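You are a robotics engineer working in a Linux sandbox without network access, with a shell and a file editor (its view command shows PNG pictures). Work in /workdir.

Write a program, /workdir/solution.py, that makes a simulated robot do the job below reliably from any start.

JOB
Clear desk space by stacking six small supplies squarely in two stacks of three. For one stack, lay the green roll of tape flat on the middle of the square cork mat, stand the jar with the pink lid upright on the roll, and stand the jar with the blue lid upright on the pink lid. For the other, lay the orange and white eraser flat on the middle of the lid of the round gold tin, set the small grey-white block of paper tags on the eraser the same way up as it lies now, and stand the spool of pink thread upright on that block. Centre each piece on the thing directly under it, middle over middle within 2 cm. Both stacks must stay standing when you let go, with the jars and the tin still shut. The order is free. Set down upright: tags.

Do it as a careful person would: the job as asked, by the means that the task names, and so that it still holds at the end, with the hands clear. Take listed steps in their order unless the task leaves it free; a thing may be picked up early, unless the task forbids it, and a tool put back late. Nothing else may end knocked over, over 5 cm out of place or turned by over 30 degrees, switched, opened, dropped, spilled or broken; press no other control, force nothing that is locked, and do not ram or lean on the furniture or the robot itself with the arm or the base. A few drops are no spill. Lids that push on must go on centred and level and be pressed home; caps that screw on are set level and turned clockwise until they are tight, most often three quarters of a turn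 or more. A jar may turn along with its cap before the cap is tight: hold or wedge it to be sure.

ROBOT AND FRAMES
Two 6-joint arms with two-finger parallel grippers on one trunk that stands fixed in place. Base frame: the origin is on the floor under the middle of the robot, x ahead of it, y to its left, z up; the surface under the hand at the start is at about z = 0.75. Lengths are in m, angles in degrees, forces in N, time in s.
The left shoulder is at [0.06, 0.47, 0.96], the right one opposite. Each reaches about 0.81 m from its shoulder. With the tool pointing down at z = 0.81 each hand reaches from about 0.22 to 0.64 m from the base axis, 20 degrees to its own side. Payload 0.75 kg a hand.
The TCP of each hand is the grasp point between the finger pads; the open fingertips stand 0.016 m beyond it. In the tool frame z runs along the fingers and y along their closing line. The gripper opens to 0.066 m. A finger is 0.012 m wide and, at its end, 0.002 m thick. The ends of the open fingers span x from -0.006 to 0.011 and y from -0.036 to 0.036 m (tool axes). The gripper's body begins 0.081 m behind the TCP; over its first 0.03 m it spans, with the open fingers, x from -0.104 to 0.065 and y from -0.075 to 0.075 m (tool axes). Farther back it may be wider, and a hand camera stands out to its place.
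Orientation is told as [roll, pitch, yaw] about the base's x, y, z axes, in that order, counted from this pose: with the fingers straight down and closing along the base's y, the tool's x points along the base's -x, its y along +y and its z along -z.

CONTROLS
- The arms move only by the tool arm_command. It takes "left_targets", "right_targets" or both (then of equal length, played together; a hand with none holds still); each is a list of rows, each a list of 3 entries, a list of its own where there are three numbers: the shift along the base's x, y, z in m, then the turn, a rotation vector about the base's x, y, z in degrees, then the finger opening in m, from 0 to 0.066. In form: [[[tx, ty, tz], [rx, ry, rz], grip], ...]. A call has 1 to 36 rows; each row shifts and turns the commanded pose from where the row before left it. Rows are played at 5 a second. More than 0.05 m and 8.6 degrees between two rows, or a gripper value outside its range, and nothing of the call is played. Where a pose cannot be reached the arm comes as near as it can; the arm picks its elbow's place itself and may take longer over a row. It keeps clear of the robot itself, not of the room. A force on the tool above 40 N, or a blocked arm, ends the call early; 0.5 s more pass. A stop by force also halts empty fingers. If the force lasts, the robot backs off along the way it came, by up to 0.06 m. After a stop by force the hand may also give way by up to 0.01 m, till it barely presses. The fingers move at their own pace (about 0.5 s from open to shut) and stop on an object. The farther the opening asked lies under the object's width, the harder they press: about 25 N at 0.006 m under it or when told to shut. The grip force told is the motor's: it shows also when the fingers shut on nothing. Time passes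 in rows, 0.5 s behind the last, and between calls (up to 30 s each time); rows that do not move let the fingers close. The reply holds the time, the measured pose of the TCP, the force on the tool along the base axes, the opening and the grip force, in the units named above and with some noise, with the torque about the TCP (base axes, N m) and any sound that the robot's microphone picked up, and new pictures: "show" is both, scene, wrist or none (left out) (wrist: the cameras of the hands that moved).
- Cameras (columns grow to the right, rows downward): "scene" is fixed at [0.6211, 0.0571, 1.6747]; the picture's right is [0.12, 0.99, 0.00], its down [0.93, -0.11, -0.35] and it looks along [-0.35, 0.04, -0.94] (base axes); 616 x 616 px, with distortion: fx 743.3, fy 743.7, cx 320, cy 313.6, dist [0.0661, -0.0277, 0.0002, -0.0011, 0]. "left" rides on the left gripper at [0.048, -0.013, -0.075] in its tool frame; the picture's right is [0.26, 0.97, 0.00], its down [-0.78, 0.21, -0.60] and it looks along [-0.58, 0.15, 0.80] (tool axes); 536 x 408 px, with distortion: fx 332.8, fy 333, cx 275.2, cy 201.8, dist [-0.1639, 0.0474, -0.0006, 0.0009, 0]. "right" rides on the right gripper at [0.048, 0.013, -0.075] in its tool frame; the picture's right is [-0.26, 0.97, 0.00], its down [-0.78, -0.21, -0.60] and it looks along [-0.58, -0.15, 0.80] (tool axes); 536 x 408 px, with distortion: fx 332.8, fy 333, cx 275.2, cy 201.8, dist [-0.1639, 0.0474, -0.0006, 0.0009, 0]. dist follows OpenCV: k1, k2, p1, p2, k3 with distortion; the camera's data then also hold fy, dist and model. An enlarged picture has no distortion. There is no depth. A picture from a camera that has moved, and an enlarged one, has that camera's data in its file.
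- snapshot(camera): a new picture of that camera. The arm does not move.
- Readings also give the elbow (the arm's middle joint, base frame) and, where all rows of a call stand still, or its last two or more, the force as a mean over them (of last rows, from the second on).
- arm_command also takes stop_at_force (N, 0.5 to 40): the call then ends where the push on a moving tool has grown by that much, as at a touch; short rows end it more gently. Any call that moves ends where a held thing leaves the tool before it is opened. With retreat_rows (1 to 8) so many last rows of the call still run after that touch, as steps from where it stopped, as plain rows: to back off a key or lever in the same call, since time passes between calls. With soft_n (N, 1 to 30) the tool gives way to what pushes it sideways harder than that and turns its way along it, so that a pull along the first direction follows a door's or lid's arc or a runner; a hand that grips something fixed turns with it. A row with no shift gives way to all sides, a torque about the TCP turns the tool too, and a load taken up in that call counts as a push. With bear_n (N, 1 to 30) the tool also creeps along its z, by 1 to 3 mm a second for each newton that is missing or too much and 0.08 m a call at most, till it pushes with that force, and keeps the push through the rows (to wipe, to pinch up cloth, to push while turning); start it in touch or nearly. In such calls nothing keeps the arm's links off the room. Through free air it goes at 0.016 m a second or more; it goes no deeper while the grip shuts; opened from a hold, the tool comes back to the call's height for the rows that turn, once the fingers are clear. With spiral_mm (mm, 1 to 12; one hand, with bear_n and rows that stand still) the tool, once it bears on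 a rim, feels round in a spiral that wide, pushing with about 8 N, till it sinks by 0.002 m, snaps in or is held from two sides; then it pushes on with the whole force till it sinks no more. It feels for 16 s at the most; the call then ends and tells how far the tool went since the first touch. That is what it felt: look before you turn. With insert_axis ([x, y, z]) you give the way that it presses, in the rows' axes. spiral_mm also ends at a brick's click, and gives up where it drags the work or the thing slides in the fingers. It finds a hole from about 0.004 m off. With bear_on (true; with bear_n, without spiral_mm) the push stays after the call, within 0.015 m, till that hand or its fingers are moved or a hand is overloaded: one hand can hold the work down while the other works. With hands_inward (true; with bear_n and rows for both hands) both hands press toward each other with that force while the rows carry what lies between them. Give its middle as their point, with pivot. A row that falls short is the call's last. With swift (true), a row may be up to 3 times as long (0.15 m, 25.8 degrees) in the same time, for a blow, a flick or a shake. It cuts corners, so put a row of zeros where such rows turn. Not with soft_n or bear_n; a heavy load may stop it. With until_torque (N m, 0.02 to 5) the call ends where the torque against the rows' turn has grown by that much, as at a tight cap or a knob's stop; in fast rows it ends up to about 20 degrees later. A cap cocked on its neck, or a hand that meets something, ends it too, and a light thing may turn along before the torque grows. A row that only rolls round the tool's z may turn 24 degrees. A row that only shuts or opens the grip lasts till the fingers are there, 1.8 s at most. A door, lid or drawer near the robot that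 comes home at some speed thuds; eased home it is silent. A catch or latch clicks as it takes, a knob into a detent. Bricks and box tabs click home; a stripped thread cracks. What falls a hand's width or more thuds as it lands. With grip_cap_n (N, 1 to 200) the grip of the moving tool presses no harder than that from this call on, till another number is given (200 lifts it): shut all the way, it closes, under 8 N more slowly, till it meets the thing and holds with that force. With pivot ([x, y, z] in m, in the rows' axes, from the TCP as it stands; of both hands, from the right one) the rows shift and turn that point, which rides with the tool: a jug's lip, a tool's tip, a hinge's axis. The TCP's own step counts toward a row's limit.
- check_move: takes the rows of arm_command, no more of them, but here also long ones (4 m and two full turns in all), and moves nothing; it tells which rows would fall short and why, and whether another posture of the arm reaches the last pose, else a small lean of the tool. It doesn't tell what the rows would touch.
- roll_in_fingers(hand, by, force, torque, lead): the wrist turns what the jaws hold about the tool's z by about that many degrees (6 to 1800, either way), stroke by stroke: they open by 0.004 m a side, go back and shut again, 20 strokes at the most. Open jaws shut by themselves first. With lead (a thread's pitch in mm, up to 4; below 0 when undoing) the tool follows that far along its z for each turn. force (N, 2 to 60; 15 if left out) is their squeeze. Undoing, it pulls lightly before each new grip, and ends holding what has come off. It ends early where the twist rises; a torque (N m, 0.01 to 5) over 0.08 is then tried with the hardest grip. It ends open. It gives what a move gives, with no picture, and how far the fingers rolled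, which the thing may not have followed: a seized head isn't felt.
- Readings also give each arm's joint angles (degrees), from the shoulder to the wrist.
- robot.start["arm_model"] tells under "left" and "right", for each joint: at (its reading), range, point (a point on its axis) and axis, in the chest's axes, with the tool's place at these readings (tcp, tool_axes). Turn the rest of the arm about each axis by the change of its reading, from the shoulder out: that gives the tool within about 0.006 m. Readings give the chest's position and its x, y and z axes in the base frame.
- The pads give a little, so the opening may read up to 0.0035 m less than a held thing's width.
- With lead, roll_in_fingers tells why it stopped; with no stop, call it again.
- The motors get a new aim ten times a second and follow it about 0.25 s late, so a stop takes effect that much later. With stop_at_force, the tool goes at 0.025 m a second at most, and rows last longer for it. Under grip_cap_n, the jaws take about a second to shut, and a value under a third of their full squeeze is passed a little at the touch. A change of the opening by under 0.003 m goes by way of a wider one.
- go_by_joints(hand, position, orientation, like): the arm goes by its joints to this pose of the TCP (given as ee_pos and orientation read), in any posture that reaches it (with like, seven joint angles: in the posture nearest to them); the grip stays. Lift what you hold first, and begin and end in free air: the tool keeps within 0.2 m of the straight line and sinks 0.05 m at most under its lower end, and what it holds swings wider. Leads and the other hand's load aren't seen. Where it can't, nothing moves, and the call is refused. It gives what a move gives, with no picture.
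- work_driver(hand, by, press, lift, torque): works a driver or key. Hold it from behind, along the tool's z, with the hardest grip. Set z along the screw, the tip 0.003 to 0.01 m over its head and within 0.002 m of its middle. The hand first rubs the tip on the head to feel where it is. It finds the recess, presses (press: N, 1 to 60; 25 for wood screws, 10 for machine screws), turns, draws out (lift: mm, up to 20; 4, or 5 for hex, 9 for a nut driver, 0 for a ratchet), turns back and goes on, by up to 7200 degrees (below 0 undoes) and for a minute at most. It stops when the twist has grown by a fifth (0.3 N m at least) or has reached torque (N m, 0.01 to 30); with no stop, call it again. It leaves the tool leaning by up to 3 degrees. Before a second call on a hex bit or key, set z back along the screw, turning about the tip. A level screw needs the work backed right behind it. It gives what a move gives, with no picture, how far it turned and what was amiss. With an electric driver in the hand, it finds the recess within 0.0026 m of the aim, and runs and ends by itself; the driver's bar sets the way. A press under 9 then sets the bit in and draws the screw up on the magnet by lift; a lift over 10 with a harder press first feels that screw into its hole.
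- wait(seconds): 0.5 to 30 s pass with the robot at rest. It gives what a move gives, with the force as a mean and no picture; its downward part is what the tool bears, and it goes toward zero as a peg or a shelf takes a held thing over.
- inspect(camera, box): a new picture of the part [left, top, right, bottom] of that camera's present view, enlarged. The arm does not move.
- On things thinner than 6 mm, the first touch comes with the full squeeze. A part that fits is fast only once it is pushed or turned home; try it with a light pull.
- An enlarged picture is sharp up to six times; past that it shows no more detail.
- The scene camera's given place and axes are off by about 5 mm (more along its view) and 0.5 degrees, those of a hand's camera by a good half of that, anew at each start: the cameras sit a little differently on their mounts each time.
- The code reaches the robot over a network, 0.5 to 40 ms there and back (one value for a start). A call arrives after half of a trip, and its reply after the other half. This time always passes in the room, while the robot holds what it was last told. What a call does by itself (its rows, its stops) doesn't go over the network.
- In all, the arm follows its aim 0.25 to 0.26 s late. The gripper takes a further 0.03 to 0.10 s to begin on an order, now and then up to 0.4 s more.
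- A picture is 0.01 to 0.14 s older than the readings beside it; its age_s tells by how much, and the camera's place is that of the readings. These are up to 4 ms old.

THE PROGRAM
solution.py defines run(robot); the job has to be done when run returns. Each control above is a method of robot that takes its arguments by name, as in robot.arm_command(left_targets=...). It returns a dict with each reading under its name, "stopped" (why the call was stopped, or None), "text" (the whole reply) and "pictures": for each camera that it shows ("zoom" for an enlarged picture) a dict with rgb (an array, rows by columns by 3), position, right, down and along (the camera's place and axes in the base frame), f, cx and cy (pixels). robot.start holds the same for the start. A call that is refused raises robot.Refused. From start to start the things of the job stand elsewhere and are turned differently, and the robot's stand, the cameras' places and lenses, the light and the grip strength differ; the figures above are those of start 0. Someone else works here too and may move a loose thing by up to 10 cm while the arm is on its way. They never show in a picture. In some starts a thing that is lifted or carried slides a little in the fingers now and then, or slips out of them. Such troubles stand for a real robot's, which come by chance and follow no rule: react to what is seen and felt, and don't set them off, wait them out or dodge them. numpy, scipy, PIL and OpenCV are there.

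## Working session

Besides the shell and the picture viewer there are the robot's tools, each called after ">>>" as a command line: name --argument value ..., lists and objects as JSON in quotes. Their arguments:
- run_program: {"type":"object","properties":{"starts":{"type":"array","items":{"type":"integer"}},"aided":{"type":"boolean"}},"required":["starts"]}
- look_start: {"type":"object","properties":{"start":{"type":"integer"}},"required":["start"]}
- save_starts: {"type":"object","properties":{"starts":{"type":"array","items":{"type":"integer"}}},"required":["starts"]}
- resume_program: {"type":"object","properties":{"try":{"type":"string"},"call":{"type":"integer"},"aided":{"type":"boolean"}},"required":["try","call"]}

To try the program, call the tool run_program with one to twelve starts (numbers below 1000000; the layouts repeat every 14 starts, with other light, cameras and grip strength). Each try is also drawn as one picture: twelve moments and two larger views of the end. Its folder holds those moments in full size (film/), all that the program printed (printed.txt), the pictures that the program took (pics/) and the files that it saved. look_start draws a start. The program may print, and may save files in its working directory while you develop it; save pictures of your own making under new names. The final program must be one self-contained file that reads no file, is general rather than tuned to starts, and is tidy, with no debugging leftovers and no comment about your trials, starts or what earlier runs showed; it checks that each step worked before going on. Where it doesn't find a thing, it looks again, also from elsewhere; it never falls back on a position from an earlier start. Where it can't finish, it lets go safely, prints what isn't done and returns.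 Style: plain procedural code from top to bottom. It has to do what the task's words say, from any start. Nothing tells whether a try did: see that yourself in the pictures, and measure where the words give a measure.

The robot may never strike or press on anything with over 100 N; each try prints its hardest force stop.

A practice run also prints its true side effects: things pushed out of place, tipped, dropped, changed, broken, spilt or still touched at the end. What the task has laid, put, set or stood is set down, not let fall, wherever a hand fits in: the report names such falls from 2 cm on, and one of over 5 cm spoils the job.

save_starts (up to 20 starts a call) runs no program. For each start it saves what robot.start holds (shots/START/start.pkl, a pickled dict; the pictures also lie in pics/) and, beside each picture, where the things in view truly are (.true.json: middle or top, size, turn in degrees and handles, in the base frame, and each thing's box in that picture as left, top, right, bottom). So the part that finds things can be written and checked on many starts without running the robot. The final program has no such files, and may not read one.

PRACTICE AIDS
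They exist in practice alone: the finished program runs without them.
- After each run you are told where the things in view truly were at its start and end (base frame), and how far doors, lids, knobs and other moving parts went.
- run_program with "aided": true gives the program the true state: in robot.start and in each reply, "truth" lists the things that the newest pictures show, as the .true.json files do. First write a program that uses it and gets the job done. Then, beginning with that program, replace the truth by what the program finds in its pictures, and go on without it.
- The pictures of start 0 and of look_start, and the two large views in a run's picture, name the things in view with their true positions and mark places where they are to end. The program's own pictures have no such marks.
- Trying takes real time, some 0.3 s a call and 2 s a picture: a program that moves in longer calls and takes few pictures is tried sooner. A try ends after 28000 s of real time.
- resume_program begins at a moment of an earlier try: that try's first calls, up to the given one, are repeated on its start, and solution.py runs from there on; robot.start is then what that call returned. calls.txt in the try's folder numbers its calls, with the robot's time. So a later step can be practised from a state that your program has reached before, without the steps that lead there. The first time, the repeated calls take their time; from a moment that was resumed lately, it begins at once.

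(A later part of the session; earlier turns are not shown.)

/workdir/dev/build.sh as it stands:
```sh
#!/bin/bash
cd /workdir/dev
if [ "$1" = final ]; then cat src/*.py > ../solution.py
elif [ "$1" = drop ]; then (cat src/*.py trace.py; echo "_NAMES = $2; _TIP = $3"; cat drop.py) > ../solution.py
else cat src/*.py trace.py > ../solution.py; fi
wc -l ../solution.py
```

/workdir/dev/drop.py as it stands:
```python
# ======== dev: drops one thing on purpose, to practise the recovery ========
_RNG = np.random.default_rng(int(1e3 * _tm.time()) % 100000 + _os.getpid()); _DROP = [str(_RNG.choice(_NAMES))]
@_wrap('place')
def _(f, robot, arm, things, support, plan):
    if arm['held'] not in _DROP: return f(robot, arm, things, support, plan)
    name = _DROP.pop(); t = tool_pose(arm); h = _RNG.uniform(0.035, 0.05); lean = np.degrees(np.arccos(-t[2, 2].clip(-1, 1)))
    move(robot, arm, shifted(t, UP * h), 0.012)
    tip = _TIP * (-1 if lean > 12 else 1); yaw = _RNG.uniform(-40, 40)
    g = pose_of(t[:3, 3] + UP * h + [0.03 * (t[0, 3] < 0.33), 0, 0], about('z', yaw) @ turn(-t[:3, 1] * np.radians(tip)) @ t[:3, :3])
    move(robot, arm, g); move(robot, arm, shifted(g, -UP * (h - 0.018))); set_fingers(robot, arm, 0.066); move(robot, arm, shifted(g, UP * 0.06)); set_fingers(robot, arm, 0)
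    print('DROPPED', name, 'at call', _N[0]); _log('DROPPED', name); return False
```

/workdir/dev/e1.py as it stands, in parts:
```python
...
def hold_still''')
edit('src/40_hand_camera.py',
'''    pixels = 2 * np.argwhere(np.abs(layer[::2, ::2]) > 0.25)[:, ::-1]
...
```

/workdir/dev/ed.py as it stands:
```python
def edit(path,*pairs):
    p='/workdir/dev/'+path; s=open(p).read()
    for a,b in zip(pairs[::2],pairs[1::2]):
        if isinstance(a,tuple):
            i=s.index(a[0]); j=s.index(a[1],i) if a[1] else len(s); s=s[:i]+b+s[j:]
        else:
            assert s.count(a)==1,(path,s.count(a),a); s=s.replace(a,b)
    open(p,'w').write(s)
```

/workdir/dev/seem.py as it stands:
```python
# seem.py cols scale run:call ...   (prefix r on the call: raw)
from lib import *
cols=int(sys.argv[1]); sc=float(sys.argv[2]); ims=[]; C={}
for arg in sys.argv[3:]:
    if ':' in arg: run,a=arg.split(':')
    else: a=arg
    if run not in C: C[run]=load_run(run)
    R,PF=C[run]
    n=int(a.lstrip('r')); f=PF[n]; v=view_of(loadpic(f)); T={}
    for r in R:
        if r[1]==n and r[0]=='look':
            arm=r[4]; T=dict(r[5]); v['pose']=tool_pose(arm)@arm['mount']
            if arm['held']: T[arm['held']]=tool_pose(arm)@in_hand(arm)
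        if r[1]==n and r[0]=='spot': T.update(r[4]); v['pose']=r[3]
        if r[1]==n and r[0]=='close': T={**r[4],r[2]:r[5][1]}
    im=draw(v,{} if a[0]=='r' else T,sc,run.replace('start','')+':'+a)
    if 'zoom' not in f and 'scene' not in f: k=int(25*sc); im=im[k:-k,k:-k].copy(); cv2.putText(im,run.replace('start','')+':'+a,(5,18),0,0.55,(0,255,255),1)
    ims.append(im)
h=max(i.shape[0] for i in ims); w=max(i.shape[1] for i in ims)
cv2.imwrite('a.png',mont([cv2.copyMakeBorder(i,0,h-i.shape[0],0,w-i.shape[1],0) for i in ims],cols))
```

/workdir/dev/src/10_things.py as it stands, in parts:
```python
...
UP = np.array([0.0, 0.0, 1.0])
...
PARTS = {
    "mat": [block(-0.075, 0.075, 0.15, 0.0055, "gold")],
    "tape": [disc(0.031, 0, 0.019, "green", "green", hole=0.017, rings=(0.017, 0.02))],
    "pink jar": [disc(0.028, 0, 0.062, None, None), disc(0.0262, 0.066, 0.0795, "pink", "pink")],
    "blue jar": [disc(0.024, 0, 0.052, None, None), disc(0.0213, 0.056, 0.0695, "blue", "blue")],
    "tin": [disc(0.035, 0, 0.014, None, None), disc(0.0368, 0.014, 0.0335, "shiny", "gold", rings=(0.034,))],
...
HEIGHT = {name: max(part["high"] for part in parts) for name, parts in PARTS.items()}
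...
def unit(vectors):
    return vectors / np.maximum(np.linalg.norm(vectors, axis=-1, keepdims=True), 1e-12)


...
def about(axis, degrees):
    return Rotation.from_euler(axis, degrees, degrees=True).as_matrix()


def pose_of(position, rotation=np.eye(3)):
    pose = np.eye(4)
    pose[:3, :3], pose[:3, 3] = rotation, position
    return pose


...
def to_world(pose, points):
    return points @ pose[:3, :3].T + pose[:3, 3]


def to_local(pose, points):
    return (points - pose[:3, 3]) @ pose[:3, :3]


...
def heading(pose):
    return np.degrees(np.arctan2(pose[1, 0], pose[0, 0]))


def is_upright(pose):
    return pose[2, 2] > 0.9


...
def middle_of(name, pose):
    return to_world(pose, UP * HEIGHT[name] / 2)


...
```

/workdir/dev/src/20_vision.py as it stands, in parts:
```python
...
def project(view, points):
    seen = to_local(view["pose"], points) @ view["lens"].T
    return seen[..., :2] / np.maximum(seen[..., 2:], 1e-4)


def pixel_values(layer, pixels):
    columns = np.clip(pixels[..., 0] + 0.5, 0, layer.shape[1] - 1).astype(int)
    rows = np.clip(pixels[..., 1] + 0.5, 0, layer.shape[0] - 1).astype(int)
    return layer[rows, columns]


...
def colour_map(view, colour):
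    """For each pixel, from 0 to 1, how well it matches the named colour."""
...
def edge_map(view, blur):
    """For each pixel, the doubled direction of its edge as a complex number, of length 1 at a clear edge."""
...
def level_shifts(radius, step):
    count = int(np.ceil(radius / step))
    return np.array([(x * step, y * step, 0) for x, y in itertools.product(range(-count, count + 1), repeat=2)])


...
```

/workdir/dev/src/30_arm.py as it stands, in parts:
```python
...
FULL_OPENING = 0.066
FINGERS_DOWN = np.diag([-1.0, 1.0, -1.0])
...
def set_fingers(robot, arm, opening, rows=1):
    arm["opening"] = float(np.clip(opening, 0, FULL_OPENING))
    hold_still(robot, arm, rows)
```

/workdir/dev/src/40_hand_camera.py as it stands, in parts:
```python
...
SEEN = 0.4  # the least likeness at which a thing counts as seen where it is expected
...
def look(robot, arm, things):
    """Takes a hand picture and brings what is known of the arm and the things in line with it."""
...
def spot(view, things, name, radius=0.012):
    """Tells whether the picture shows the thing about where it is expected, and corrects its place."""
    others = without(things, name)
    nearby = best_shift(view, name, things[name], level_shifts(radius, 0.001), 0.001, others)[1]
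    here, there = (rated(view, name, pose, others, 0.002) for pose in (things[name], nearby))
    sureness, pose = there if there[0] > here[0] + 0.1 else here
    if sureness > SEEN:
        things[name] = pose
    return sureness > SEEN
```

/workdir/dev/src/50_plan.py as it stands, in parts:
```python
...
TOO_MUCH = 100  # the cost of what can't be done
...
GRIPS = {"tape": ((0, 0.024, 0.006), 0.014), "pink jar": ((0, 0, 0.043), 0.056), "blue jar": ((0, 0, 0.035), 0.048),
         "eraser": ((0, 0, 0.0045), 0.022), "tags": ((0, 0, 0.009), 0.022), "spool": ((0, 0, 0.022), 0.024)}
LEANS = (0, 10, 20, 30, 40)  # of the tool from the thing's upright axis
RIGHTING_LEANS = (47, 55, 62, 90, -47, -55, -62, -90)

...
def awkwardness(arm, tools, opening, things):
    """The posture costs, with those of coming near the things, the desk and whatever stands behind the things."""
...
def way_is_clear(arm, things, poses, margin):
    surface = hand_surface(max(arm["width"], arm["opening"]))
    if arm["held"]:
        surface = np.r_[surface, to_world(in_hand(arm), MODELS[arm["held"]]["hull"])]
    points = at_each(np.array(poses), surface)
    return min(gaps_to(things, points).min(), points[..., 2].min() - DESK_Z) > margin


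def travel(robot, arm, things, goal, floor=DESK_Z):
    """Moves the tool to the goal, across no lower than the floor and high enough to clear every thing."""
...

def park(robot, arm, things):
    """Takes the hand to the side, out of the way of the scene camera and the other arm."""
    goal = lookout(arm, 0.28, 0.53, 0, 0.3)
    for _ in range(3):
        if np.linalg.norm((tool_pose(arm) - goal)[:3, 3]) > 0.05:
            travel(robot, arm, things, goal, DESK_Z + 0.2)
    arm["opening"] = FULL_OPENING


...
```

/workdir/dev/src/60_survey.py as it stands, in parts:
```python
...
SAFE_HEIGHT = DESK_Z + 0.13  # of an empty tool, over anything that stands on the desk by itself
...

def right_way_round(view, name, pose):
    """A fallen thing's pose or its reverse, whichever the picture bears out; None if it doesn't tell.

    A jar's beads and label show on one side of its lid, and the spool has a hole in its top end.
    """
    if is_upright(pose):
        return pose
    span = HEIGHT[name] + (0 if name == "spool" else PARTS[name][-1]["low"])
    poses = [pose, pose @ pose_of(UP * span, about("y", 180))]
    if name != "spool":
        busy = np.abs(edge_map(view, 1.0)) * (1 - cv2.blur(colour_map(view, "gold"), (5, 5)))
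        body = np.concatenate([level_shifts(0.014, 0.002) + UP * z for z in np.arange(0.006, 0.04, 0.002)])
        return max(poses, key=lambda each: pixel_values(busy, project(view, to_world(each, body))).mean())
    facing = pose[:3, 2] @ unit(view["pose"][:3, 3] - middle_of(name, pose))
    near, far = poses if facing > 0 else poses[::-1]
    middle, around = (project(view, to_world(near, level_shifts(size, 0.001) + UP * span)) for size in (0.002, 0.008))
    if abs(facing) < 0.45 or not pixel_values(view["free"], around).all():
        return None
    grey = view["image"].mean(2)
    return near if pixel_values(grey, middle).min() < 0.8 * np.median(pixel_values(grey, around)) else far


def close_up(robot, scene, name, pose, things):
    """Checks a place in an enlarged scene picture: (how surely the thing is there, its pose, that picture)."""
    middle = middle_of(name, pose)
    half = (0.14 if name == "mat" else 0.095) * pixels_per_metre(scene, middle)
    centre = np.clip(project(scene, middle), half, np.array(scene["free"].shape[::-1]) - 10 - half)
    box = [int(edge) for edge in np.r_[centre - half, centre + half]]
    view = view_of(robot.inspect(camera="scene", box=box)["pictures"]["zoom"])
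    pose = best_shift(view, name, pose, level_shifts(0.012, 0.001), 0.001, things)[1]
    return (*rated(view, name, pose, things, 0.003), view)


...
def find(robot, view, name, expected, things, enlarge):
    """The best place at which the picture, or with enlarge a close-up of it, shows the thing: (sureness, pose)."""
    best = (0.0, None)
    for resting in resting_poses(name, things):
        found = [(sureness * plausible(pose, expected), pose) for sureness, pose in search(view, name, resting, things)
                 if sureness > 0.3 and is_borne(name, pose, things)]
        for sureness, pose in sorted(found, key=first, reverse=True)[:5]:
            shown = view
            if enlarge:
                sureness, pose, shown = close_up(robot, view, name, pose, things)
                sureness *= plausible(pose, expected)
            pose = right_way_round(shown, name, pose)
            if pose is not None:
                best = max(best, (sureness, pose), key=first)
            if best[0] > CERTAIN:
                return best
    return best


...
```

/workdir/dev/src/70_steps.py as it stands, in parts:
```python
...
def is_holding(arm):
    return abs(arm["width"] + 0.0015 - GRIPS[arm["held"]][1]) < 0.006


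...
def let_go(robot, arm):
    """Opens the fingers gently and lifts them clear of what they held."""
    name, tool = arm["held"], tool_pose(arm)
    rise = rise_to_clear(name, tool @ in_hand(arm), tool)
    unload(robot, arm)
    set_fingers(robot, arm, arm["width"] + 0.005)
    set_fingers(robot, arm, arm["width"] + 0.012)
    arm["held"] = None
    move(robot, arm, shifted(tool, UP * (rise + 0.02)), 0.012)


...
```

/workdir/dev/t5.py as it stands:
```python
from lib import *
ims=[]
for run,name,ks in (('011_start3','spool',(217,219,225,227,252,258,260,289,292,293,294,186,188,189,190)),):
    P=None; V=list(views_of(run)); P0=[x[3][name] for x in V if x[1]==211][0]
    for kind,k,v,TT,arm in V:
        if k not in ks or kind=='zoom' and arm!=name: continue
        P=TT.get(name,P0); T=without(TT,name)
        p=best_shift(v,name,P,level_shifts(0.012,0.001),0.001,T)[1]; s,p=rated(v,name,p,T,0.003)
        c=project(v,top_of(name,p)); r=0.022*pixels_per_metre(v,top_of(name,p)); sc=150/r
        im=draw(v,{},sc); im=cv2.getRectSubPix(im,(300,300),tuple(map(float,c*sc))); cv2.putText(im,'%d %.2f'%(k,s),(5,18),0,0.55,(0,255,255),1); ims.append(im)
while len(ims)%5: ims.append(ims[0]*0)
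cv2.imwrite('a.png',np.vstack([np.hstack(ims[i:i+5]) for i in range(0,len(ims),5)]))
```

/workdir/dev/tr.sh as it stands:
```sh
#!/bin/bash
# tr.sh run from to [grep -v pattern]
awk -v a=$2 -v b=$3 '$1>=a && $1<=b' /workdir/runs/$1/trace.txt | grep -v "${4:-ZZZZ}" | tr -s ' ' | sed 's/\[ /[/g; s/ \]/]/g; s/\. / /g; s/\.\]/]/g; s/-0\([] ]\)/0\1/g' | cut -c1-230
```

View /workdir/dev/a.png

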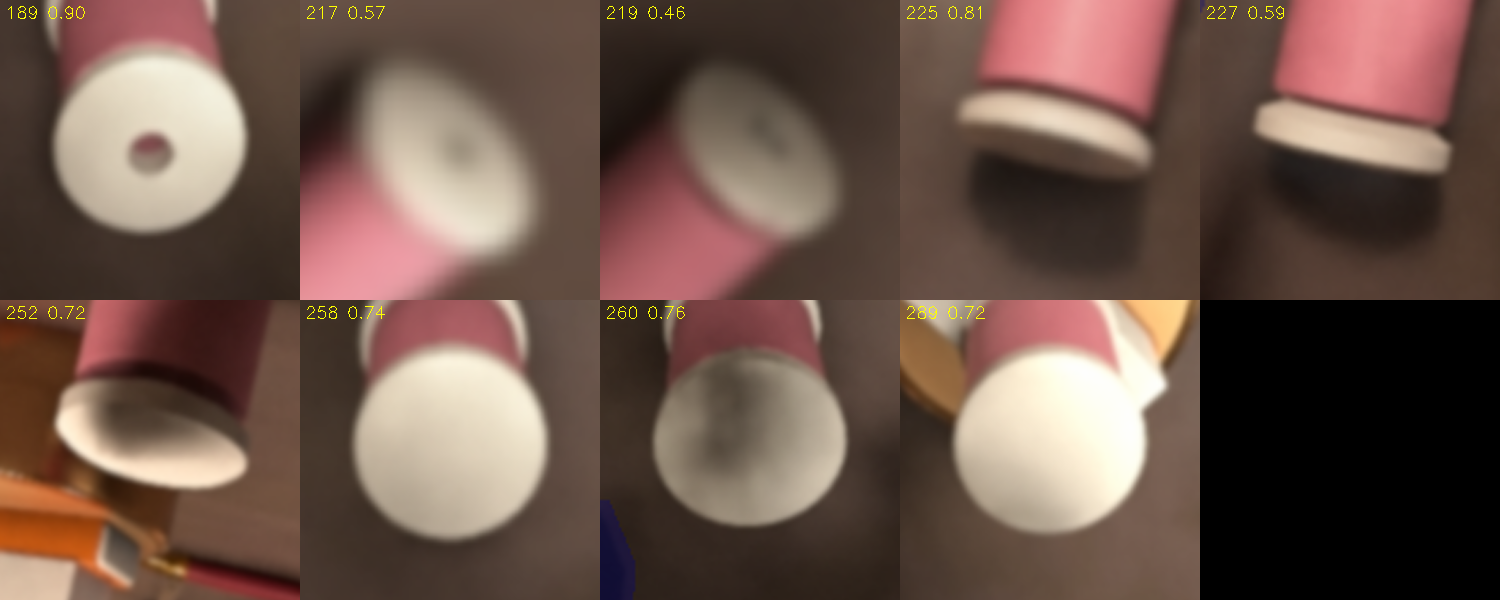

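```bash
cd /workdir/dev && python3 - <<'E'
from ed import edit
edit('src/60_survey.py',('def right_way_round','def close_up'),'''def reversed_pose(name, pose):
    """The thing turned end over end, so that its coloured parts stay where they are."""
    lowest = min(part["low"] for part in PARTS[name] if part["top"])
    return pose @ pose_of(UP * (lowest + HEIGHT[name]), about("y", 180))


def jar_way_round(view, name, pose):
    """A fallen jar's pose or its reverse: the one that has the beads and the label below the lid."""
    busy = np.abs(edge_map(view, 1.0)) * (1 - cv2.blur(colour_map(view, "gold"), (5, 5)))
    body = np.concatenate([level_shifts(0.014, 0.002) + UP * z for z in np.arange(0.006, 0.04, 0.002)])
    return max(pose, reversed_pose(name, pose), key=lambda way: pixel_values(busy, project(view, to_world(way, body))).sum())


def end_viewpoints(arms, things, name):
    """Tool poses from which a hand camera looks at an end of a fallen thing: (cost, arm, tool)."""
    middle, axis = middle_of(name, things[name]), heading(things[name][:, 2:])
    for arm, end, swing, distance in itertools.product(arms, (0, 180), range(-40, 41, 10), (0.16, 0.2, 0.24, 0.28)):
        rotation = about("z", axis + end + swing) @ FINGERS_DOWN
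        tool = pose_of(middle + rotation @ (distance * unit([1.1, 0, -1]) - arm["mount"][:3, 3]), rotation)
        if way_is_clear(arm, things, [tool], 0.015):
            yield awkwardness(arm, tool[None], FULL_OPENING, things)[0] + 30 * distance + (swing / 30) ** 2, arm, tool


def find_spool_top(robot, arms, things):
    """Looks at one end of the fallen spool for the hole that only its top has."""
    for cost, arm, tool in sorted(end_viewpoints(arms, things, "spool"), key=first)[:6]:
        if cost < TOO_MUCH and travel(robot, arm, things, tool, SAFE_HEIGHT):
            view = look(robot, arm, things)
            if spot(view, things, "spool"):
                near, far = sorted((things["spool"], reversed_pose("spool", things["spool"])),
                                   key=lambda way: -to_local(way, view["pose"][:3, 3])[2])
                hole = project(view, to_world(near, level_shifts(0.004, 0.0005) + UP * HEIGHT["spool"]))
                things["spool"] = near if pixel_values(np.abs(edge_map(view, 0.7)), hole).mean() > 0.15 else far
                return park(robot, arm, things)
        park(robot, arm, things)


''','''            pose = right_way_round(shown, name, pose)
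            if pose is not None:
                best = max(best, (sureness, pose), key=first)
''','''            if name.endswith("jar") and not is_upright(pose):
                pose = jar_way_round(shown, name, pose)
            best = max(best, (sureness, pose), key=first)
''','''        park(robot, arm, things)
    return things
''','''        park(robot, arm, things)
    if "spool" in things and not is_upright(things["spool"]):
        find_spool_top(robot, arms, things)
    return things
''')
edit('src/50_plan.py','RIGHTING_LEANS = (47, 55, 62, 90, -47, -55, -62, -90)','RIGHTING_LEANS = (47, 55, 62, 90, 110, 125, -47, -55, -62, -90, -110, -125)')
s=open('t5.py').read()
s=s.replace("'%d %.2f'%(k,s)","'%d %.2f hole %.2f'%(k,s,H)").replace("        c=project","        H=pixel_values(np.abs(edge_map(v, 0.7)), project(v, to_world(p, level_shifts(0.004, 0.0005) + UP * HEIGHT[name]))).mean(); print(k,H)\n        c=project")
open('t5.py','w').write(s)
E
python3 t5.py; ./build.sh drop '["spool"]' 45
```

```text
189 0.6200809
217 0.59183645
219 0.6785923
225 0.26091146
227 0.42827556
252 0.6827643
258 0.030166877
260 0.21478684
289 0.042986374
1532 ../solution.py
```

```bash
cd /workdir/dev && sed -i 's/hole).mean() > 0.15/hole).mean() > 0.35/' src/60_survey.py && ./build.sh drop '["spool"]' 45
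```

```text
1532 ../solution.py
```

>>> run_program --starts '[1,3,4,6]' --aided true

```text
start 1: the program ran to its end; ended at 792 s after 439 calls; force stops 0; side effects: thread spool tipped; picture: runs/012_start1/film.png
truly, at the start (base frame, m): insulating tape middle [0.287, 0.394, 0.759], turned -140.0 degrees; cork drying mat top [0.438, 0.225, 0.755], turned -90.0 degrees; pearl bead jar middle [0.457, 0.075, 0.788], turned -90.0 degrees; bugle bead jar middle [0.357, 0.075, 0.783], turned -90.0 degrees; pearl bead jar lid middle [0.457, 0.075, 0.823], turned -90.0 degrees; eraser middle [0.251, -0.08, 0.756], turned -90.0 degrees; candle tin lid middle [0.428, -0.075, 0.774], turned -90.0 degrees; price tag pad middle [0.322, -0.107, 0.762], turned -90.0 degrees; thread spool middle [0.29, 0.226, 0.771], turned 124.0 degrees; bugle bead jar lid middle [0.357, 0.075, 0.813], turned -90.0 degrees; gold candle tin middle [0.428, -0.075, 0.765], turned -90.0 degrees; ring light middle [0.591, 0.214, 0.955], turned -90.0 degrees; cork drying mat middle [0.438, 0.225, 0.753], turned -90.0 degrees; wide glue brush middle [0.565, 0.032, 0.756], turned -86.0 degrees; ring light key middle [0.567, 0.22, 0.772], slid to -0.0 (shut 0.0, open 0.002); long dinner candle middle [0.576, -0.345, 0.761], turned -180.0 degrees
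truly, at the end (base frame, m): insulating tape middle [0.44, 0.223, 0.765], turned -175.0 degrees; cork drying mat top [0.438, 0.225, 0.755], turned -90.0 degrees; pearl bead jar middle [0.44, 0.222, 0.813], turned -46.0 degrees; bugle bead jar middle [0.44, 0.222, 0.888], turned -111.0 degrees; pearl bead jar lid middle [0.44, 0.222, 0.848], turned -46.0 degrees; eraser middle [0.427, -0.076, 0.79], turned -120.0 degrees; candle tin lid middle [0.428, -0.075, 0.774], turned -90.0 degrees; price tag pad middle [0.428, -0.075, 0.808], turned -122.0 degrees; thread spool middle [0.279, 0.389, 0.764], turned -32.0 degrees; bugle bead jar lid middle [0.44, 0.222, 0.918], turned -111.0 degrees
truly, parts that move: ring light key slides from 0 (shut) to 2 (open) mm: -0 at the start, -0 to -0 on the way, -0 at the end
DROPPED spool at call 203
failed spool at call 203
failed spool at call 231
failed spool at call 271
failed spool at call 300
failed spool at call 330
failed spool at call 358
failed spool at call 425
The stack on the mat stands.
Not done: the spool is not on the tags.
calls 439 cpu 227

start 3: the program ran to its end; ended at 495 s after 316 calls; force stops 0; side effects: none; picture: runs/012_start3/film.png
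truly, at the start (base frame, m): insulating tape middle [0.346, 0.395, 0.759], turned -50.0 degrees; cork drying mat top [0.438, 0.225, 0.755], turned -90.0 degrees; pearl bead jar middle [0.458, 0.075, 0.788], turned -90.0 degrees; bugle bead jar middle [0.358, 0.075, 0.783], turned -90.0 degrees; pearl bead jar lid middle [0.458, 0.075, 0.823], turned -90.0 degrees; eraser middle [0.362, -0.073, 0.756], turned -90.0 degrees; candle tin lid middle [0.427, -0.075, 0.774], turned -90.0 degrees; price tag pad middle [0.287, 0.019, 0.762], turned -90.0 degrees; thread spool middle [0.27, 0.08, 0.771], turned 81.0 degrees; bugle bead jar lid middle [0.358, 0.075, 0.813], turned -90.0 degrees; ring light middle [0.591, 0.214, 0.955], turned -90.0 degrees; gold candle tin middle [0.427, -0.075, 0.765], turned -90.0 degrees; cork drying mat middle [0.438, 0.225, 0.753], turned -90.0 degrees; ring light key middle [0.567, 0.22, 0.772], slid to -0.0 (shut 0.0, open 0.002); wide glue brush middle [0.565, 0.032, 0.756], turned -86.0 degrees; brush water cup middle [0.705, 0.212, 0.793], turned -90.0 degrees
truly, at the end (base frame, m): insulating tape middle [0.44, 0.222, 0.765], turned -82.0 degrees; cork drying mat top [0.438, 0.225, 0.755], turned -90.0 degrees; pearl bead jar middle [0.441, 0.222, 0.813], turned -42.0 degrees; bugle bead jar middle [0.44, 0.222, 0.888], turned -106.0 degrees; pearl bead jar lid middle [0.441, 0.222, 0.848], turned -42.0 degrees; eraser middle [0.431, -0.077, 0.79], turned -60.0 degrees; candle tin lid middle [0.428, -0.075, 0.774], turned -90.0 degrees; price tag pad middle [0.432, -0.077, 0.808], turned -59.0 degrees; thread spool middle [0.431, -0.078, 0.841], turned -179.0 degrees; bugle bead jar lid middle [0.44, 0.222, 0.918], turned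 -106.0 degrees
truly, parts that move: ring light key slides from 0 (shut) to 2 (open) mm: -0 at the start, -0 to -0 on the way, -0 at the end; desk fan vanes turns from 0 (shut) to 180 (open) degrees: 0 at the start, 0 to 0 on the way, 0 at the end
failed tape at call 31
DROPPED spool at call 226
failed spool at call 226
The stack on the mat stands.
The stack on the tin stands.
calls 316 cpu 121

start 4: the program ran to its end; ended at 783 s after 438 calls; force stops 0; side effects: thread spool tipped; picture: runs/012_start4/film.png
truly, at the start (base frame, m): insulating tape middle [0.401, 0.268, 0.759], turned 149.0 degrees; cork drying mat top [0.488, 0.125, 0.755], turned -90.0 degrees; pearl bead jar middle [0.507, -0.025, 0.788], turned -90.0 degrees; bugle bead jar middle [0.407, -0.025, 0.783], turned -90.0 degrees; pearl bead jar lid middle [0.507, -0.025, 0.823], turned -90.0 degrees; eraser middle [0.397, -0.14, 0.756], turned -90.0 degrees; candle tin lid middle [0.477, -0.175, 0.774], turned -90.0 degrees; price tag pad middle [0.405, -0.259, 0.762], turned -90.0 degrees; thread spool middle [0.321, -0.059, 0.771], turned -70.0 degrees; bugle bead jar lid middle [0.407, -0.025, 0.813], turned -90.0 degrees; cork drying mat middle [0.488, 0.125, 0.753], turned -90.0 degrees; ring light middle [0.641, 0.114, 0.955], turned -90.0 degrees; gold candle tin middle [0.477, -0.175, 0.765], turned -90.0 degrees; ring light key middle [0.617, 0.12, 0.772], slid to -0.0 (shut 0.0, open 0.002); wide glue brush middle [0.615, -0.068, 0.756], turned -86.0 degrees
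truly, at the end (base frame, m): insulating tape middle [0.49, 0.123, 0.765], turned 137.0 degrees; pearl bead jar middle [0.488, 0.123, 0.813], turned -90.0 degrees; bugle bead jar middle [0.487, 0.123, 0.888], turned -77.0 degrees; pearl bead jar lid middle [0.488, 0.123, 0.848], turned -90.0 degrees; eraser middle [0.481, -0.175, 0.79], turned -121.0 degrees; candle tin lid middle [0.477, -0.175, 0.774], turned -90.0 degrees; price tag pad middle [0.482, -0.175, 0.808], turned -120.0 degrees; thread spool middle [0.343, -0.037, 0.764], turned -7.0 degrees
truly, parts that move: ring light key slides from 0 (shut) to 2 (open) mm: -0 at the start, -0 to -0 on the way, -0 at the end
DROPPED spool at call 210
failed spool at call 210
failed spool at call 240
failed spool at call 280
failed spool at call 308
failed spool at call 337
failed spool at call 365
failed spool at call 394
failed spool at call 425
The stack on the mat stands.
Not done: the spool is not on the tags.
calls 438 cpu 197

start 6: the program ran to its end; ended at 820 s after 413 calls; force stops 0; side effects: thread spool tipped; picture: runs/012_start6/film.png
truly, at the start (base frame, m): insulating tape middle [0.313, 0.248, 0.759], turned -51.0 degrees; cork drying mat top [0.488, 0.175, 0.755], turned -90.0 degrees; pearl bead jar middle [0.507, 0.025, 0.788], turned -90.0 degrees; bugle bead jar middle [0.407, 0.025, 0.783], turned -90.0 degrees; pearl bead jar lid middle [0.507, 0.025, 0.823], turned -90.0 degrees; eraser middle [0.291, -0.01, 0.756], turned -90.0 degrees; candle tin lid middle [0.478, -0.125, 0.774], turned -90.0 degrees; price tag pad middle [0.409, -0.111, 0.762], turned -90.0 degrees; thread spool middle [0.318, 0.092, 0.771], turned 4.0 degrees; ring light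 middle [0.641, 0.164, 0.955], turned -90.0 degrees; bugle bead jar lid middle [0.407, 0.025, 0.813], turned -90.0 degrees; cork drying mat middle [0.488, 0.175, 0.753], turned -90.0 degrees; gold candle tin middle [0.478, -0.125, 0.765], turned -90.0 degrees; ring light key middle [0.617, 0.17, 0.772], slid to -0.0 (shut 0.0, open 0.002); brush water cup middle [0.755, 0.162, 0.793], turned -90.0 degrees; wide glue brush middle [0.615, -0.018, 0.756], turned -86.0 degrees
truly, at the end (base frame, m): insulating tape middle [0.49, 0.175, 0.765], turned -71.0 degrees; cork drying mat top [0.488, 0.175, 0.755], turned -90.0 degrees; pearl bead jar middle [0.491, 0.175, 0.813], turned -59.0 degrees; bugle bead jar middle [0.495, 0.174, 0.888], turned -103.0 degrees; pearl bead jar lid middle [0.491, 0.175, 0.848], turned -59.0 degrees; eraser middle [0.477, -0.124, 0.79], turned -119.0 degrees; candle tin lid middle [0.477, -0.125, 0.774], turned -90.0 degrees; price tag pad middle [0.479, -0.121, 0.808], turned -117.0 degrees; thread spool middle [0.316, 0.037, 0.764], turned -41.0 degrees; bugle bead jar lid middle [0.495, 0.174, 0.918], turned -103.0 degrees
truly, parts that move: ring light key slides from 0 (shut) to 2 (open) mm: -0 at the start, -0 to -0 on the way, -0 at the end
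DROPPED spool at call 203
failed spool at call 203
failed spool at call 231
failed spool at call 262
failed spool at call 282
failed spool at call 311
failed spool at call 339
failed spool at call 371
failed spool at call 400
The stack on the mat stands.
Not done: the spool is not on the tags.
calls 413 cpu 243
```

```bash
cd /workdir/dev && for s in 1 4 6; do echo == $s; ./tr.sh 012_start$s 204 440 ' mv \|fingers\|LOOK\|close_up\|SURVEY\|TRANSFER' | cut -c1-130 | head -24; done
```

```text
== 1
214 319.6 spot spool True 0.61 1.00 [0 0 0][0 0 0]
218 326.8 plan spool left [349.6 226.6 774.7][0 0 40] [289.6 181.5 774.7][0 0 -60] 0.044
221 346.5 spot spool True 0.69 1.00 [0 0 0][0 0 0]
223 350.0 spot spool True 0.66 1.00 [0 0 0][0 0 0]
225 352.9 spot spool True 0.60 1.00 [0 0.1 0][0 0 0]
227 355.5 spot spool True 0.66 0.67 [-0.8 0.9 0][0 0 -2]
231 360.1 pick FAILED
242 374.6 spot spool True 0.57 1.00 [-0.1 0 0][0 0 -0.1]
256 410.1 plan spool left [347.6 228.4 774.7][0 0 39.1] [289.6 181.5 774.7][0 0 -60] 0.044
259 429.9 spot spool True 0.66 1.00 [-0.1 0.1 0][0 0 -0.1]
262 434.3 spot spool True 0.64 1.00 [0 0 0][0 0 0]
265 437.7 spot spool True 0.60 1.00 [0 0 0][0 0 0]
267 440.3 spot spool True 0.58 0.66 [0 0.9 0][0 0 -0.3]
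271 445.1 pick FAILED
282 459.6 spot spool True 0.61 1.00 [-0.2 0 0][0 0 0]
286 466.7 plan spool left [340.2 219.2 772.8][0 20 -141.2] [291.7 392.2 772.8][0 20 60] 0.044
289 489.7 spot spool True 0.85 1.00 [0 0 0][0 0 0]
292 494.3 spot spool True 0.72 1.00 [0 0.1 0][0 0 -0.1]
294 497.0 spot spool True 0.67 1.00 [0 0 0][0 0 0]
296 500.1 spot spool True 0.73 0.60 [-1.5 -1 0][0 0 -1.9]
300 504.9 pick FAILED
311 522.4 spot spool True 0.60 1.00 [-0.1 0 0][0 0 0]
315 529.5 plan spool left [344 222.1 775.3][0 -20 37] [287.5 106.5 775.3][0 -20 -90] 0.044
318 550.8 spot spool True 0.72 0.90 [0 -0.1 0][0 0 0.1]
== 4
204 284.3 spot spool True 0.75 0.71 [-0.2 -0.1 0][0 0 0]
204 284.3 pick ok
210 294.4 DROPPED spool
221 316.9 spot spool True 0.58 1.00 [0 0 0][0 0 0]
225 325.2 plan spool right [348.6 -33.3 774.7][0 0 85.4] [348.3 -192.7 774.7][0 0 60] 0.044
228 343.3 spot spool True 0.73 1.00 [0 -0.1 0][0 0 0]
231 347.6 spot spool True 0.60 1.00 [0 0 0][0 0 0]
234 351.0 spot spool True 0.57 1.00 [0.1 -0.1 0][0 0 0.2]
236 353.7 spot spool True 0.69 0.66 [-0.2 0.9 0][0 0 -0.5]
240 358.4 pick FAILED
251 376.2 spot spool True 0.58 1.00 [0 0 0][0 0 0]
265 413.6 plan spool right [344.9 -33.3 774.7][0 0 85.3] [348.3 -192.7 774.7][0 0 60] 0.044
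268 433.9 spot spool True 0.70 1.00 [0 0 0][0 0 0]
270 437.6 spot spool True 0.61 1.00 [0 0 0][0 0 0.1]
274 441.8 spot spool True 0.61 1.00 [0.1 0 0][0 0 0.1]
276 444.4 spot spool True 0.73 0.66 [-0.4 0.6 0][0 0 -0.8]
280 449.2 pick FAILED
291 466.9 spot spool True 0.63 1.00 [0 -0.1 0][0 0 0]
295 475.2 plan spool left [346 -31.3 775.1][0 -28 -95.6] [344 -72.2 775.1][0 -28 -60] 0.044
298 495.9 spot spool True 0.83 1.00 [0 0 0][0 0 0]
300 499.5 spot spool True 0.77 1.00 [0 -0.1 0][0 0 0]
302 502.0 spot spool True 0.68 1.00 [0 -0.3 0][0 0 -0.1]
304 504.6 spot spool True 0.70 0.56 [1 -0.4 0][0 0 1.3]
308 509.7 pick FAILED
== 6
221 366.2 spot spool True 0.74 1.00 [-0.1 -0.1 0][0 0 -0.1]
225 375.4 plan spool left [324.8 43.7 770.7][0 35 49.2] [351.6 -60.9 784][0 -55 -120] 0.044
228 393.0 spot spool True 0.63 1.00 [-0.1 0 0][0 0 0]
231 397.3 spot spool False 0.44 1.00 [0 0 0][0 0 0]
231 397.3 pick FAILED
243 427.0 spot spool True 0.74 1.00 [0 0 0][0 0 0]
257 464.5 plan spool left [323.5 41.5 770.7][0 35 48.6] [351.6 -60.9 784][0 -55 -120] 0.044
260 482.3 spot spool True 0.72 1.00 [-0.1 0 0][0 0 -0.1]
262 486.0 spot spool False 0.50 1.00 [0 0 0][0 0 0]
262 486.0 pick FAILED
273 504.9 spot spool True 0.80 1.00 [-0.3 -0.3 0][0 0 -0.1]
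277 514.0 plan spool left [323.9 39.9 770.7][0 35 48.7] [351.6 -60.9 784][0 -55 -120] 0.044
280 531.5 spot spool True 0.72 1.00 [0 0 0][0 0 0]
282 534.9 spot spool False 0.38 1.00 [0 0 0][0 0 0]
282 534.9 pick FAILED
293 553.9 spot spool True 0.70 1.00 [-0.1 -0.1 0][0 0 0]
297 562.9 plan spool right [315.1 30 775.3][0 -20 48.6] [308.3 -108.2 775.3][0 -20 90] 0.044
300 580.8 spot spool True 0.81 0.95 [-0.1 -0.1 0][0 0 0]
302 584.5 spot spool True 0.76 1.00 [-0.1 -0.1 0][0 0 0]
305 588.2 spot spool True 0.81 1.00 [0.1 0 0][0 0 0.1]
307 591.0 spot spool True 0.96 0.52 [0.7 0.9 0][0 0 -0.9]
311 595.7 pick FAILED
323 625.6 spot spool True 0.68 1.00 [0 0 0][0 0 0]
327 634.8 plan spool left [324.3 43.1 770.7][0 35 48.9] [351.6 -60.9 784][0 -55 -120] 0.044
```

```bash
cd /workdir/dev && for s in 1 4 6; do echo == $s; ./tr.sh 012_start$s 190 440 | grep 'fingers 0.0' | cut -c1-130 | head -8; done; grep -h "fingers 0.0" -B12 ../runs/01[01]_*/trace.txt | grep -a "spot\|fingers 0.0" | awk '/spot/{n=$4" "($5=="jar"?$5:"")} /fingers/{print n,$6}' | sort | uniq -c | awk '{print $2,$3,$4}' | tr '\n' ';'; python3 seem.py 3 0.8 012_start6:231 282 012_start4:236
```

```text
== 1
196 286.5 fingers 0.0 -> 23.8 33.6 [300.9 218.4 788.3][-0.1 -29.5 14.8]
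203 297.3 fingers 0.0 -> 0.0 24.4 [331.3 218.4 893.8][0.2 15.4 42.7]
226 354.7 fingers 0.0 -> 15.5 33.3 [349.5 228.3 773.4][0.2 0.1 40]
266 439.6 fingers 0.0 -> 15.4 33.2 [349.8 227.1 774.1][-0.4 -0.1 39.3]
295 499.4 fingers 0.0 -> 15.5 32.6 [339.2 219.6 771.5][-0.3 20.2 -141.4]
325 560.8 fingers 0.0 -> 15.4 33.3 [345.3 221.9 775.5][-0.2 -20.4 37.7]
353 620.0 fingers 0.0 -> 15.4 32.8 [341.7 220 773.9][-0.1 0 -141.8]
382 682.5 fingers 0.0 -> 23.8 32.8 [336.8 211.7 770.2][0.6 35 -142.5]
== 4
203 283.6 fingers 0.0 -> 23.5 23.0 [325.8 -57.6 788.2][0.1 -19.5 59.9]
210 294.4 fingers 0.0 -> 0.0 18.0 [357.5 -55.3 891.1][0.2 25.3 78.8]
235 353.0 fingers 0.0 -> 15.4 22.9 [348.4 -33.4 774.1][0 -0.5 85.4]
275 443.7 fingers 0.0 -> 15.6 22.6 [345.1 -33 773.4][0 -0.4 85]
303 503.9 fingers 0.0 -> 15.6 23.1 [346.2 -31.8 774.7][0.2 -28.2 -95]
332 565.5 fingers 0.0 -> 15.6 23.4 [347.2 -37.6 775][-0.4 -20.5 85.3]
360 626.4 fingers 0.0 -> 15.6 23.1 [347 -32.3 773.7][0 -28 -95.1]
389 689.2 fingers 0.0 -> 15.6 23.1 [347.1 -33.9 773.4][0.3 -0.3 85.1]
== 6
196 280.7 fingers 0.0 -> 24.1 32.5 [313.8 87.5 788.8][-0.3 -29.7 58.4]
203 292.1 fingers 0.0 -> 0.0 25.9 [293.5 -11.5 872.3][-2 21.7 51]
306 590.3 fingers 0.0 -> 15.4 32.5 [314.2 31.2 774.1][-0.1 -20 49.6]
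366 727.1 fingers 0.0 -> 15.4 33.0 [318.2 35.8 775.4][-0.2 0 49.4]
395 787.1 fingers 0.0 -> 15.4 32.8 [317 38.4 772.4][0.1 -0.2 49.3]
blue jar 0.0;blue jar 45.9;blue jar 46.2;blue jar 46.5;blue jar 46.7;blue jar 46.8;blue jar 46.9;eraser 20.8 ;eraser 20.9 ;eraser 21.0 ;eraser 21.1 ;pink jar 0.0;pink jar 54.3;pink jar 54.7;pink jar 54.8;pink jar 54.9;pink jar 55.1;spool 0.0 ;spool 23.0 ;spool 23.1 ;spool 23.2 ;spool 23.4 ;spool 23.7 ;spool 23.8 ;spool 24.0 ;spool 24.1 ;spool 24.5 ;spool 25.1 ;tags 20.7 ;tags 20.8 ;tags 20.9 ;tags 21.0 ;tags 21.1 ;tape 12.7 ;tape 13.4 ;tape 13.5 ;tape 13.6 ;tape 13.7 ;tape 13.8 ;
```

View /workdir/dev/a.png

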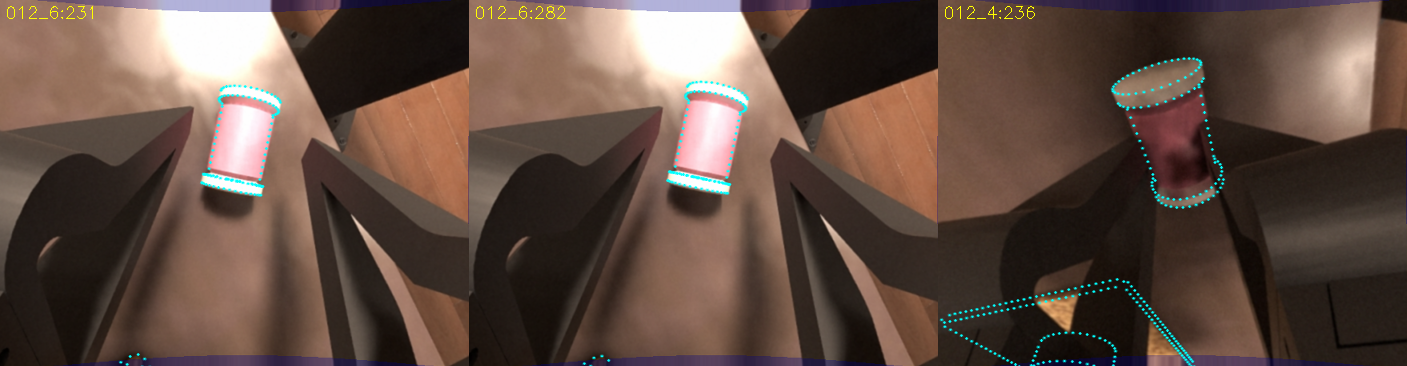

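```bash
cd /workdir/dev && python3 - <<'E'
from ed import edit
edit('src/70_steps.py','''    return abs(arm["width"] + 0.0015 - GRIPS[arm["held"]][1]) < 0.006
''','''    width = GRIPS[arm["held"]][1]
    return 0.58 * width < arm["width"] < width + 0.005
''','''    set_fingers(robot, arm, arm["width"] + 0.005)
    set_fingers(robot, arm, arm["width"] + 0.012)
''','''    set_fingers(robot, arm, arm["width"] + 0.005)
    set_fingers(robot, arm, max(arm["width"], GRIPS[name][1] + 0.003) + 0.012)
''')
edit('src/40_hand_camera.py','''    if sureness > SEEN:
        things[name] = pose
    return sureness > SEEN
''','''    if sureness < (SEEN if is_upright(pose) else 0.7 * SEEN):
        return False
    things[name] = pose
    return True
''')
E
./build.sh drop '["spool"]' 45
```

```text
1534 ../solution.py
```

>>> run_program --starts '[1,4,6]' --aided true

```text
start 1: the program ran to its end; ended at 863 s after 555 calls; force stops 0; side effects: ring light tipped; ring light was pushed out of place; picture: runs/013_start1/film.png
truly, at the start (base frame, m): insulating tape middle [0.287, 0.394, 0.759], turned -140.0 degrees; cork drying mat top [0.438, 0.225, 0.755], turned -90.0 degrees; pearl bead jar middle [0.457, 0.075, 0.788], turned -90.0 degrees; bugle bead jar middle [0.357, 0.075, 0.783], turned -90.0 degrees; pearl bead jar lid middle [0.457, 0.075, 0.823], turned -90.0 degrees; eraser middle [0.251, -0.08, 0.756], turned -90.0 degrees; candle tin lid middle [0.428, -0.075, 0.774], turned -90.0 degrees; price tag pad middle [0.322, -0.107, 0.762], turned -90.0 degrees; thread spool middle [0.29, 0.226, 0.771], turned 124.0 degrees; bugle bead jar lid middle [0.357, 0.075, 0.813], turned -90.0 degrees; gold candle tin middle [0.428, -0.075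, 0.765], turned -90.0 degrees; ring light middle [0.591, 0.214, 0.955], turned -90.0 degrees; cork drying mat middle [0.438, 0.225, 0.753], turned -90.0 degrees; wide glue brush middle [0.565, 0.032, 0.756], turned -86.0 degrees; ring light key middle [0.567, 0.22, 0.772], slid to -0.0 (shut 0.0, open 0.002); long dinner candle middle [0.576, -0.345, 0.761], turned -180.0 degrees
truly, at the end (base frame, m): insulating tape middle [0.439, 0.222, 0.765], turned 180.0 degrees; cork drying mat top [0.437, 0.225, 0.755], turned -90.0 degrees; pearl bead jar middle [0.438, 0.22, 0.813], turned -46.0 degrees; bugle bead jar middle [0.443, 0.218, 0.888], turned -99.0 degrees; pearl bead jar lid middle [0.438, 0.22, 0.848], turned -46.0 degrees; eraser middle [0.429, -0.076, 0.79], turned -120.0 degrees; candle tin lid middle [0.428, -0.075, 0.774], turned -90.0 degrees; price tag pad middle [0.429, -0.075, 0.808], turned -122.0 degrees; thread spool middle [0.43, -0.075, 0.841], turned 117.0 degrees; bugle bead jar lid middle [0.443, 0.218, 0.918], turned -99.0 degrees
truly, parts that move: ring light key slides from 0 (shut) to 2 (open) mm: -0 at the start, -0 to -0 on the way, -0 at the end
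DROPPED spool at call 221
failed spool at call 221
failed blue jar at call 286
The stack on the mat stands.
The stack on the tin stands.
calls 555 cpu 237

start 4: the program ran to its end; ended at 466 s after 318 calls; force stops 0; side effects: none; picture: runs/013_start4/film.png
truly, at the start (base frame, m): insulating tape middle [0.401, 0.268, 0.759], turned 149.0 degrees; cork drying mat top [0.488, 0.125, 0.755], turned -90.0 degrees; pearl bead jar middle [0.507, -0.025, 0.788], turned -90.0 degrees; bugle bead jar middle [0.407, -0.025, 0.783], turned -90.0 degrees; pearl bead jar lid middle [0.507, -0.025, 0.823], turned -90.0 degrees; eraser middle [0.397, -0.14, 0.756], turned -90.0 degrees; candle tin lid middle [0.477, -0.175, 0.774], turned -90.0 degrees; price tag pad middle [0.405, -0.259, 0.762], turned -90.0 degrees; thread spool middle [0.321, -0.059, 0.771], turned -70.0 degrees; bugle bead jar lid middle [0.407, -0.025, 0.813], turned -90.0 degrees; cork drying mat middle [0.488, 0.125, 0.753], turned -90.0 degrees; ring light middle [0.641, 0.114, 0.955], turned -90.0 degrees; gold candle tin middle [0.477, -0.175, 0.765], turned -90.0 degrees; ring light key middle [0.617, 0.12, 0.772], slid to -0.0 (shut 0.0, open 0.002); wide glue brush middle [0.615, -0.068, 0.756], turned -86.0 degrees
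truly, at the end (base frame, m): insulating tape middle [0.49, 0.123, 0.765], turned 135.0 degrees; pearl bead jar middle [0.488, 0.123, 0.813], turned -90.0 degrees; bugle bead jar middle [0.485, 0.122, 0.888], turned -70.0 degrees; pearl bead jar lid middle [0.488, 0.123, 0.848], turned -90.0 degrees; eraser middle [0.482, -0.174, 0.79], turned -119.0 degrees; candle tin lid middle [0.478, -0.175, 0.774], turned -90.0 degrees; price tag pad middle [0.482, -0.174, 0.808], turned -120.0 degrees; thread spool middle [0.483, -0.173, 0.841], turned -164.0 degrees
truly, parts that move: ring light key slides from 0 (shut) to 2 (open) mm: -0 at the start, -0 to -0 on the way, -0 at the end
DROPPED spool at call 204
failed spool at call 204
The stack on the mat stands.
The stack on the tin stands.
calls 318 cpu 116

start 6: the program ran to its end; ended at 342 s after 248 calls; force stops 0; side effects: thread spool tipped; picture: runs/013_start6/film.png
truly, at the start (base frame, m): insulating tape middle [0.313, 0.248, 0.759], turned -51.0 degrees; cork drying mat top [0.488, 0.175, 0.755], turned -90.0 degrees; pearl bead jar middle [0.507, 0.025, 0.788], turned -90.0 degrees; bugle bead jar middle [0.407, 0.025, 0.783], turned -90.0 degrees; pearl bead jar lid middle [0.507, 0.025, 0.823], turned -90.0 degrees; eraser middle [0.291, -0.01, 0.756], turned -90.0 degrees; candle tin lid middle [0.478, -0.125, 0.774], turned -90.0 degrees; price tag pad middle [0.409, -0.111, 0.762], turned -90.0 degrees; thread spool middle [0.318, 0.092, 0.771], turned 4.0 degrees; ring light middle [0.641, 0.164, 0.955], turned -90.0 degrees; bugle bead jar lid middle [0.407, 0.025, 0.813], turned -90.0 degrees; cork drying mat middle [0.488, 0.175, 0.753], turned -90.0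 degrees; gold candle tin middle [0.478, -0.125, 0.765], turned -90.0 degrees; ring light key middle [0.617, 0.17, 0.772], slid to -0.0 (shut 0.0, open 0.002); brush water cup middle [0.755, 0.162, 0.793], turned -90.0 degrees; wide glue brush middle [0.615, -0.018, 0.756], turned -86.0 degrees
truly, at the end (base frame, m): insulating tape middle [0.489, 0.174, 0.765], turned -74.0 degrees; pearl bead jar middle [0.489, 0.174, 0.813], turned -60.0 degrees; bugle bead jar middle [0.488, 0.173, 0.888], turned -104.0 degrees; pearl bead jar lid middle [0.489, 0.174, 0.848], turned -60.0 degrees; eraser middle [0.48, -0.123, 0.79], turned -119.0 degrees; candle tin lid middle [0.478, -0.125, 0.774], turned -90.0 degrees; price tag pad middle [0.484, -0.118, 0.808], turned -120.0 degrees; thread spool middle [0.484, -0.117, 0.841], turned -57.0 degrees; bugle bead jar lid middle [0.488, 0.173, 0.918], turned -104.0 degrees
truly, parts that move: ring light key slides from 0 (shut) to 2 (open) mm: -0 at the start, -0 to -0 on the way, -0 at the end
DROPPED spool at call 196
failed spool at call 196
The stack on the mat stands.
The stack on the tin stands.
calls 248 cpu 73
```

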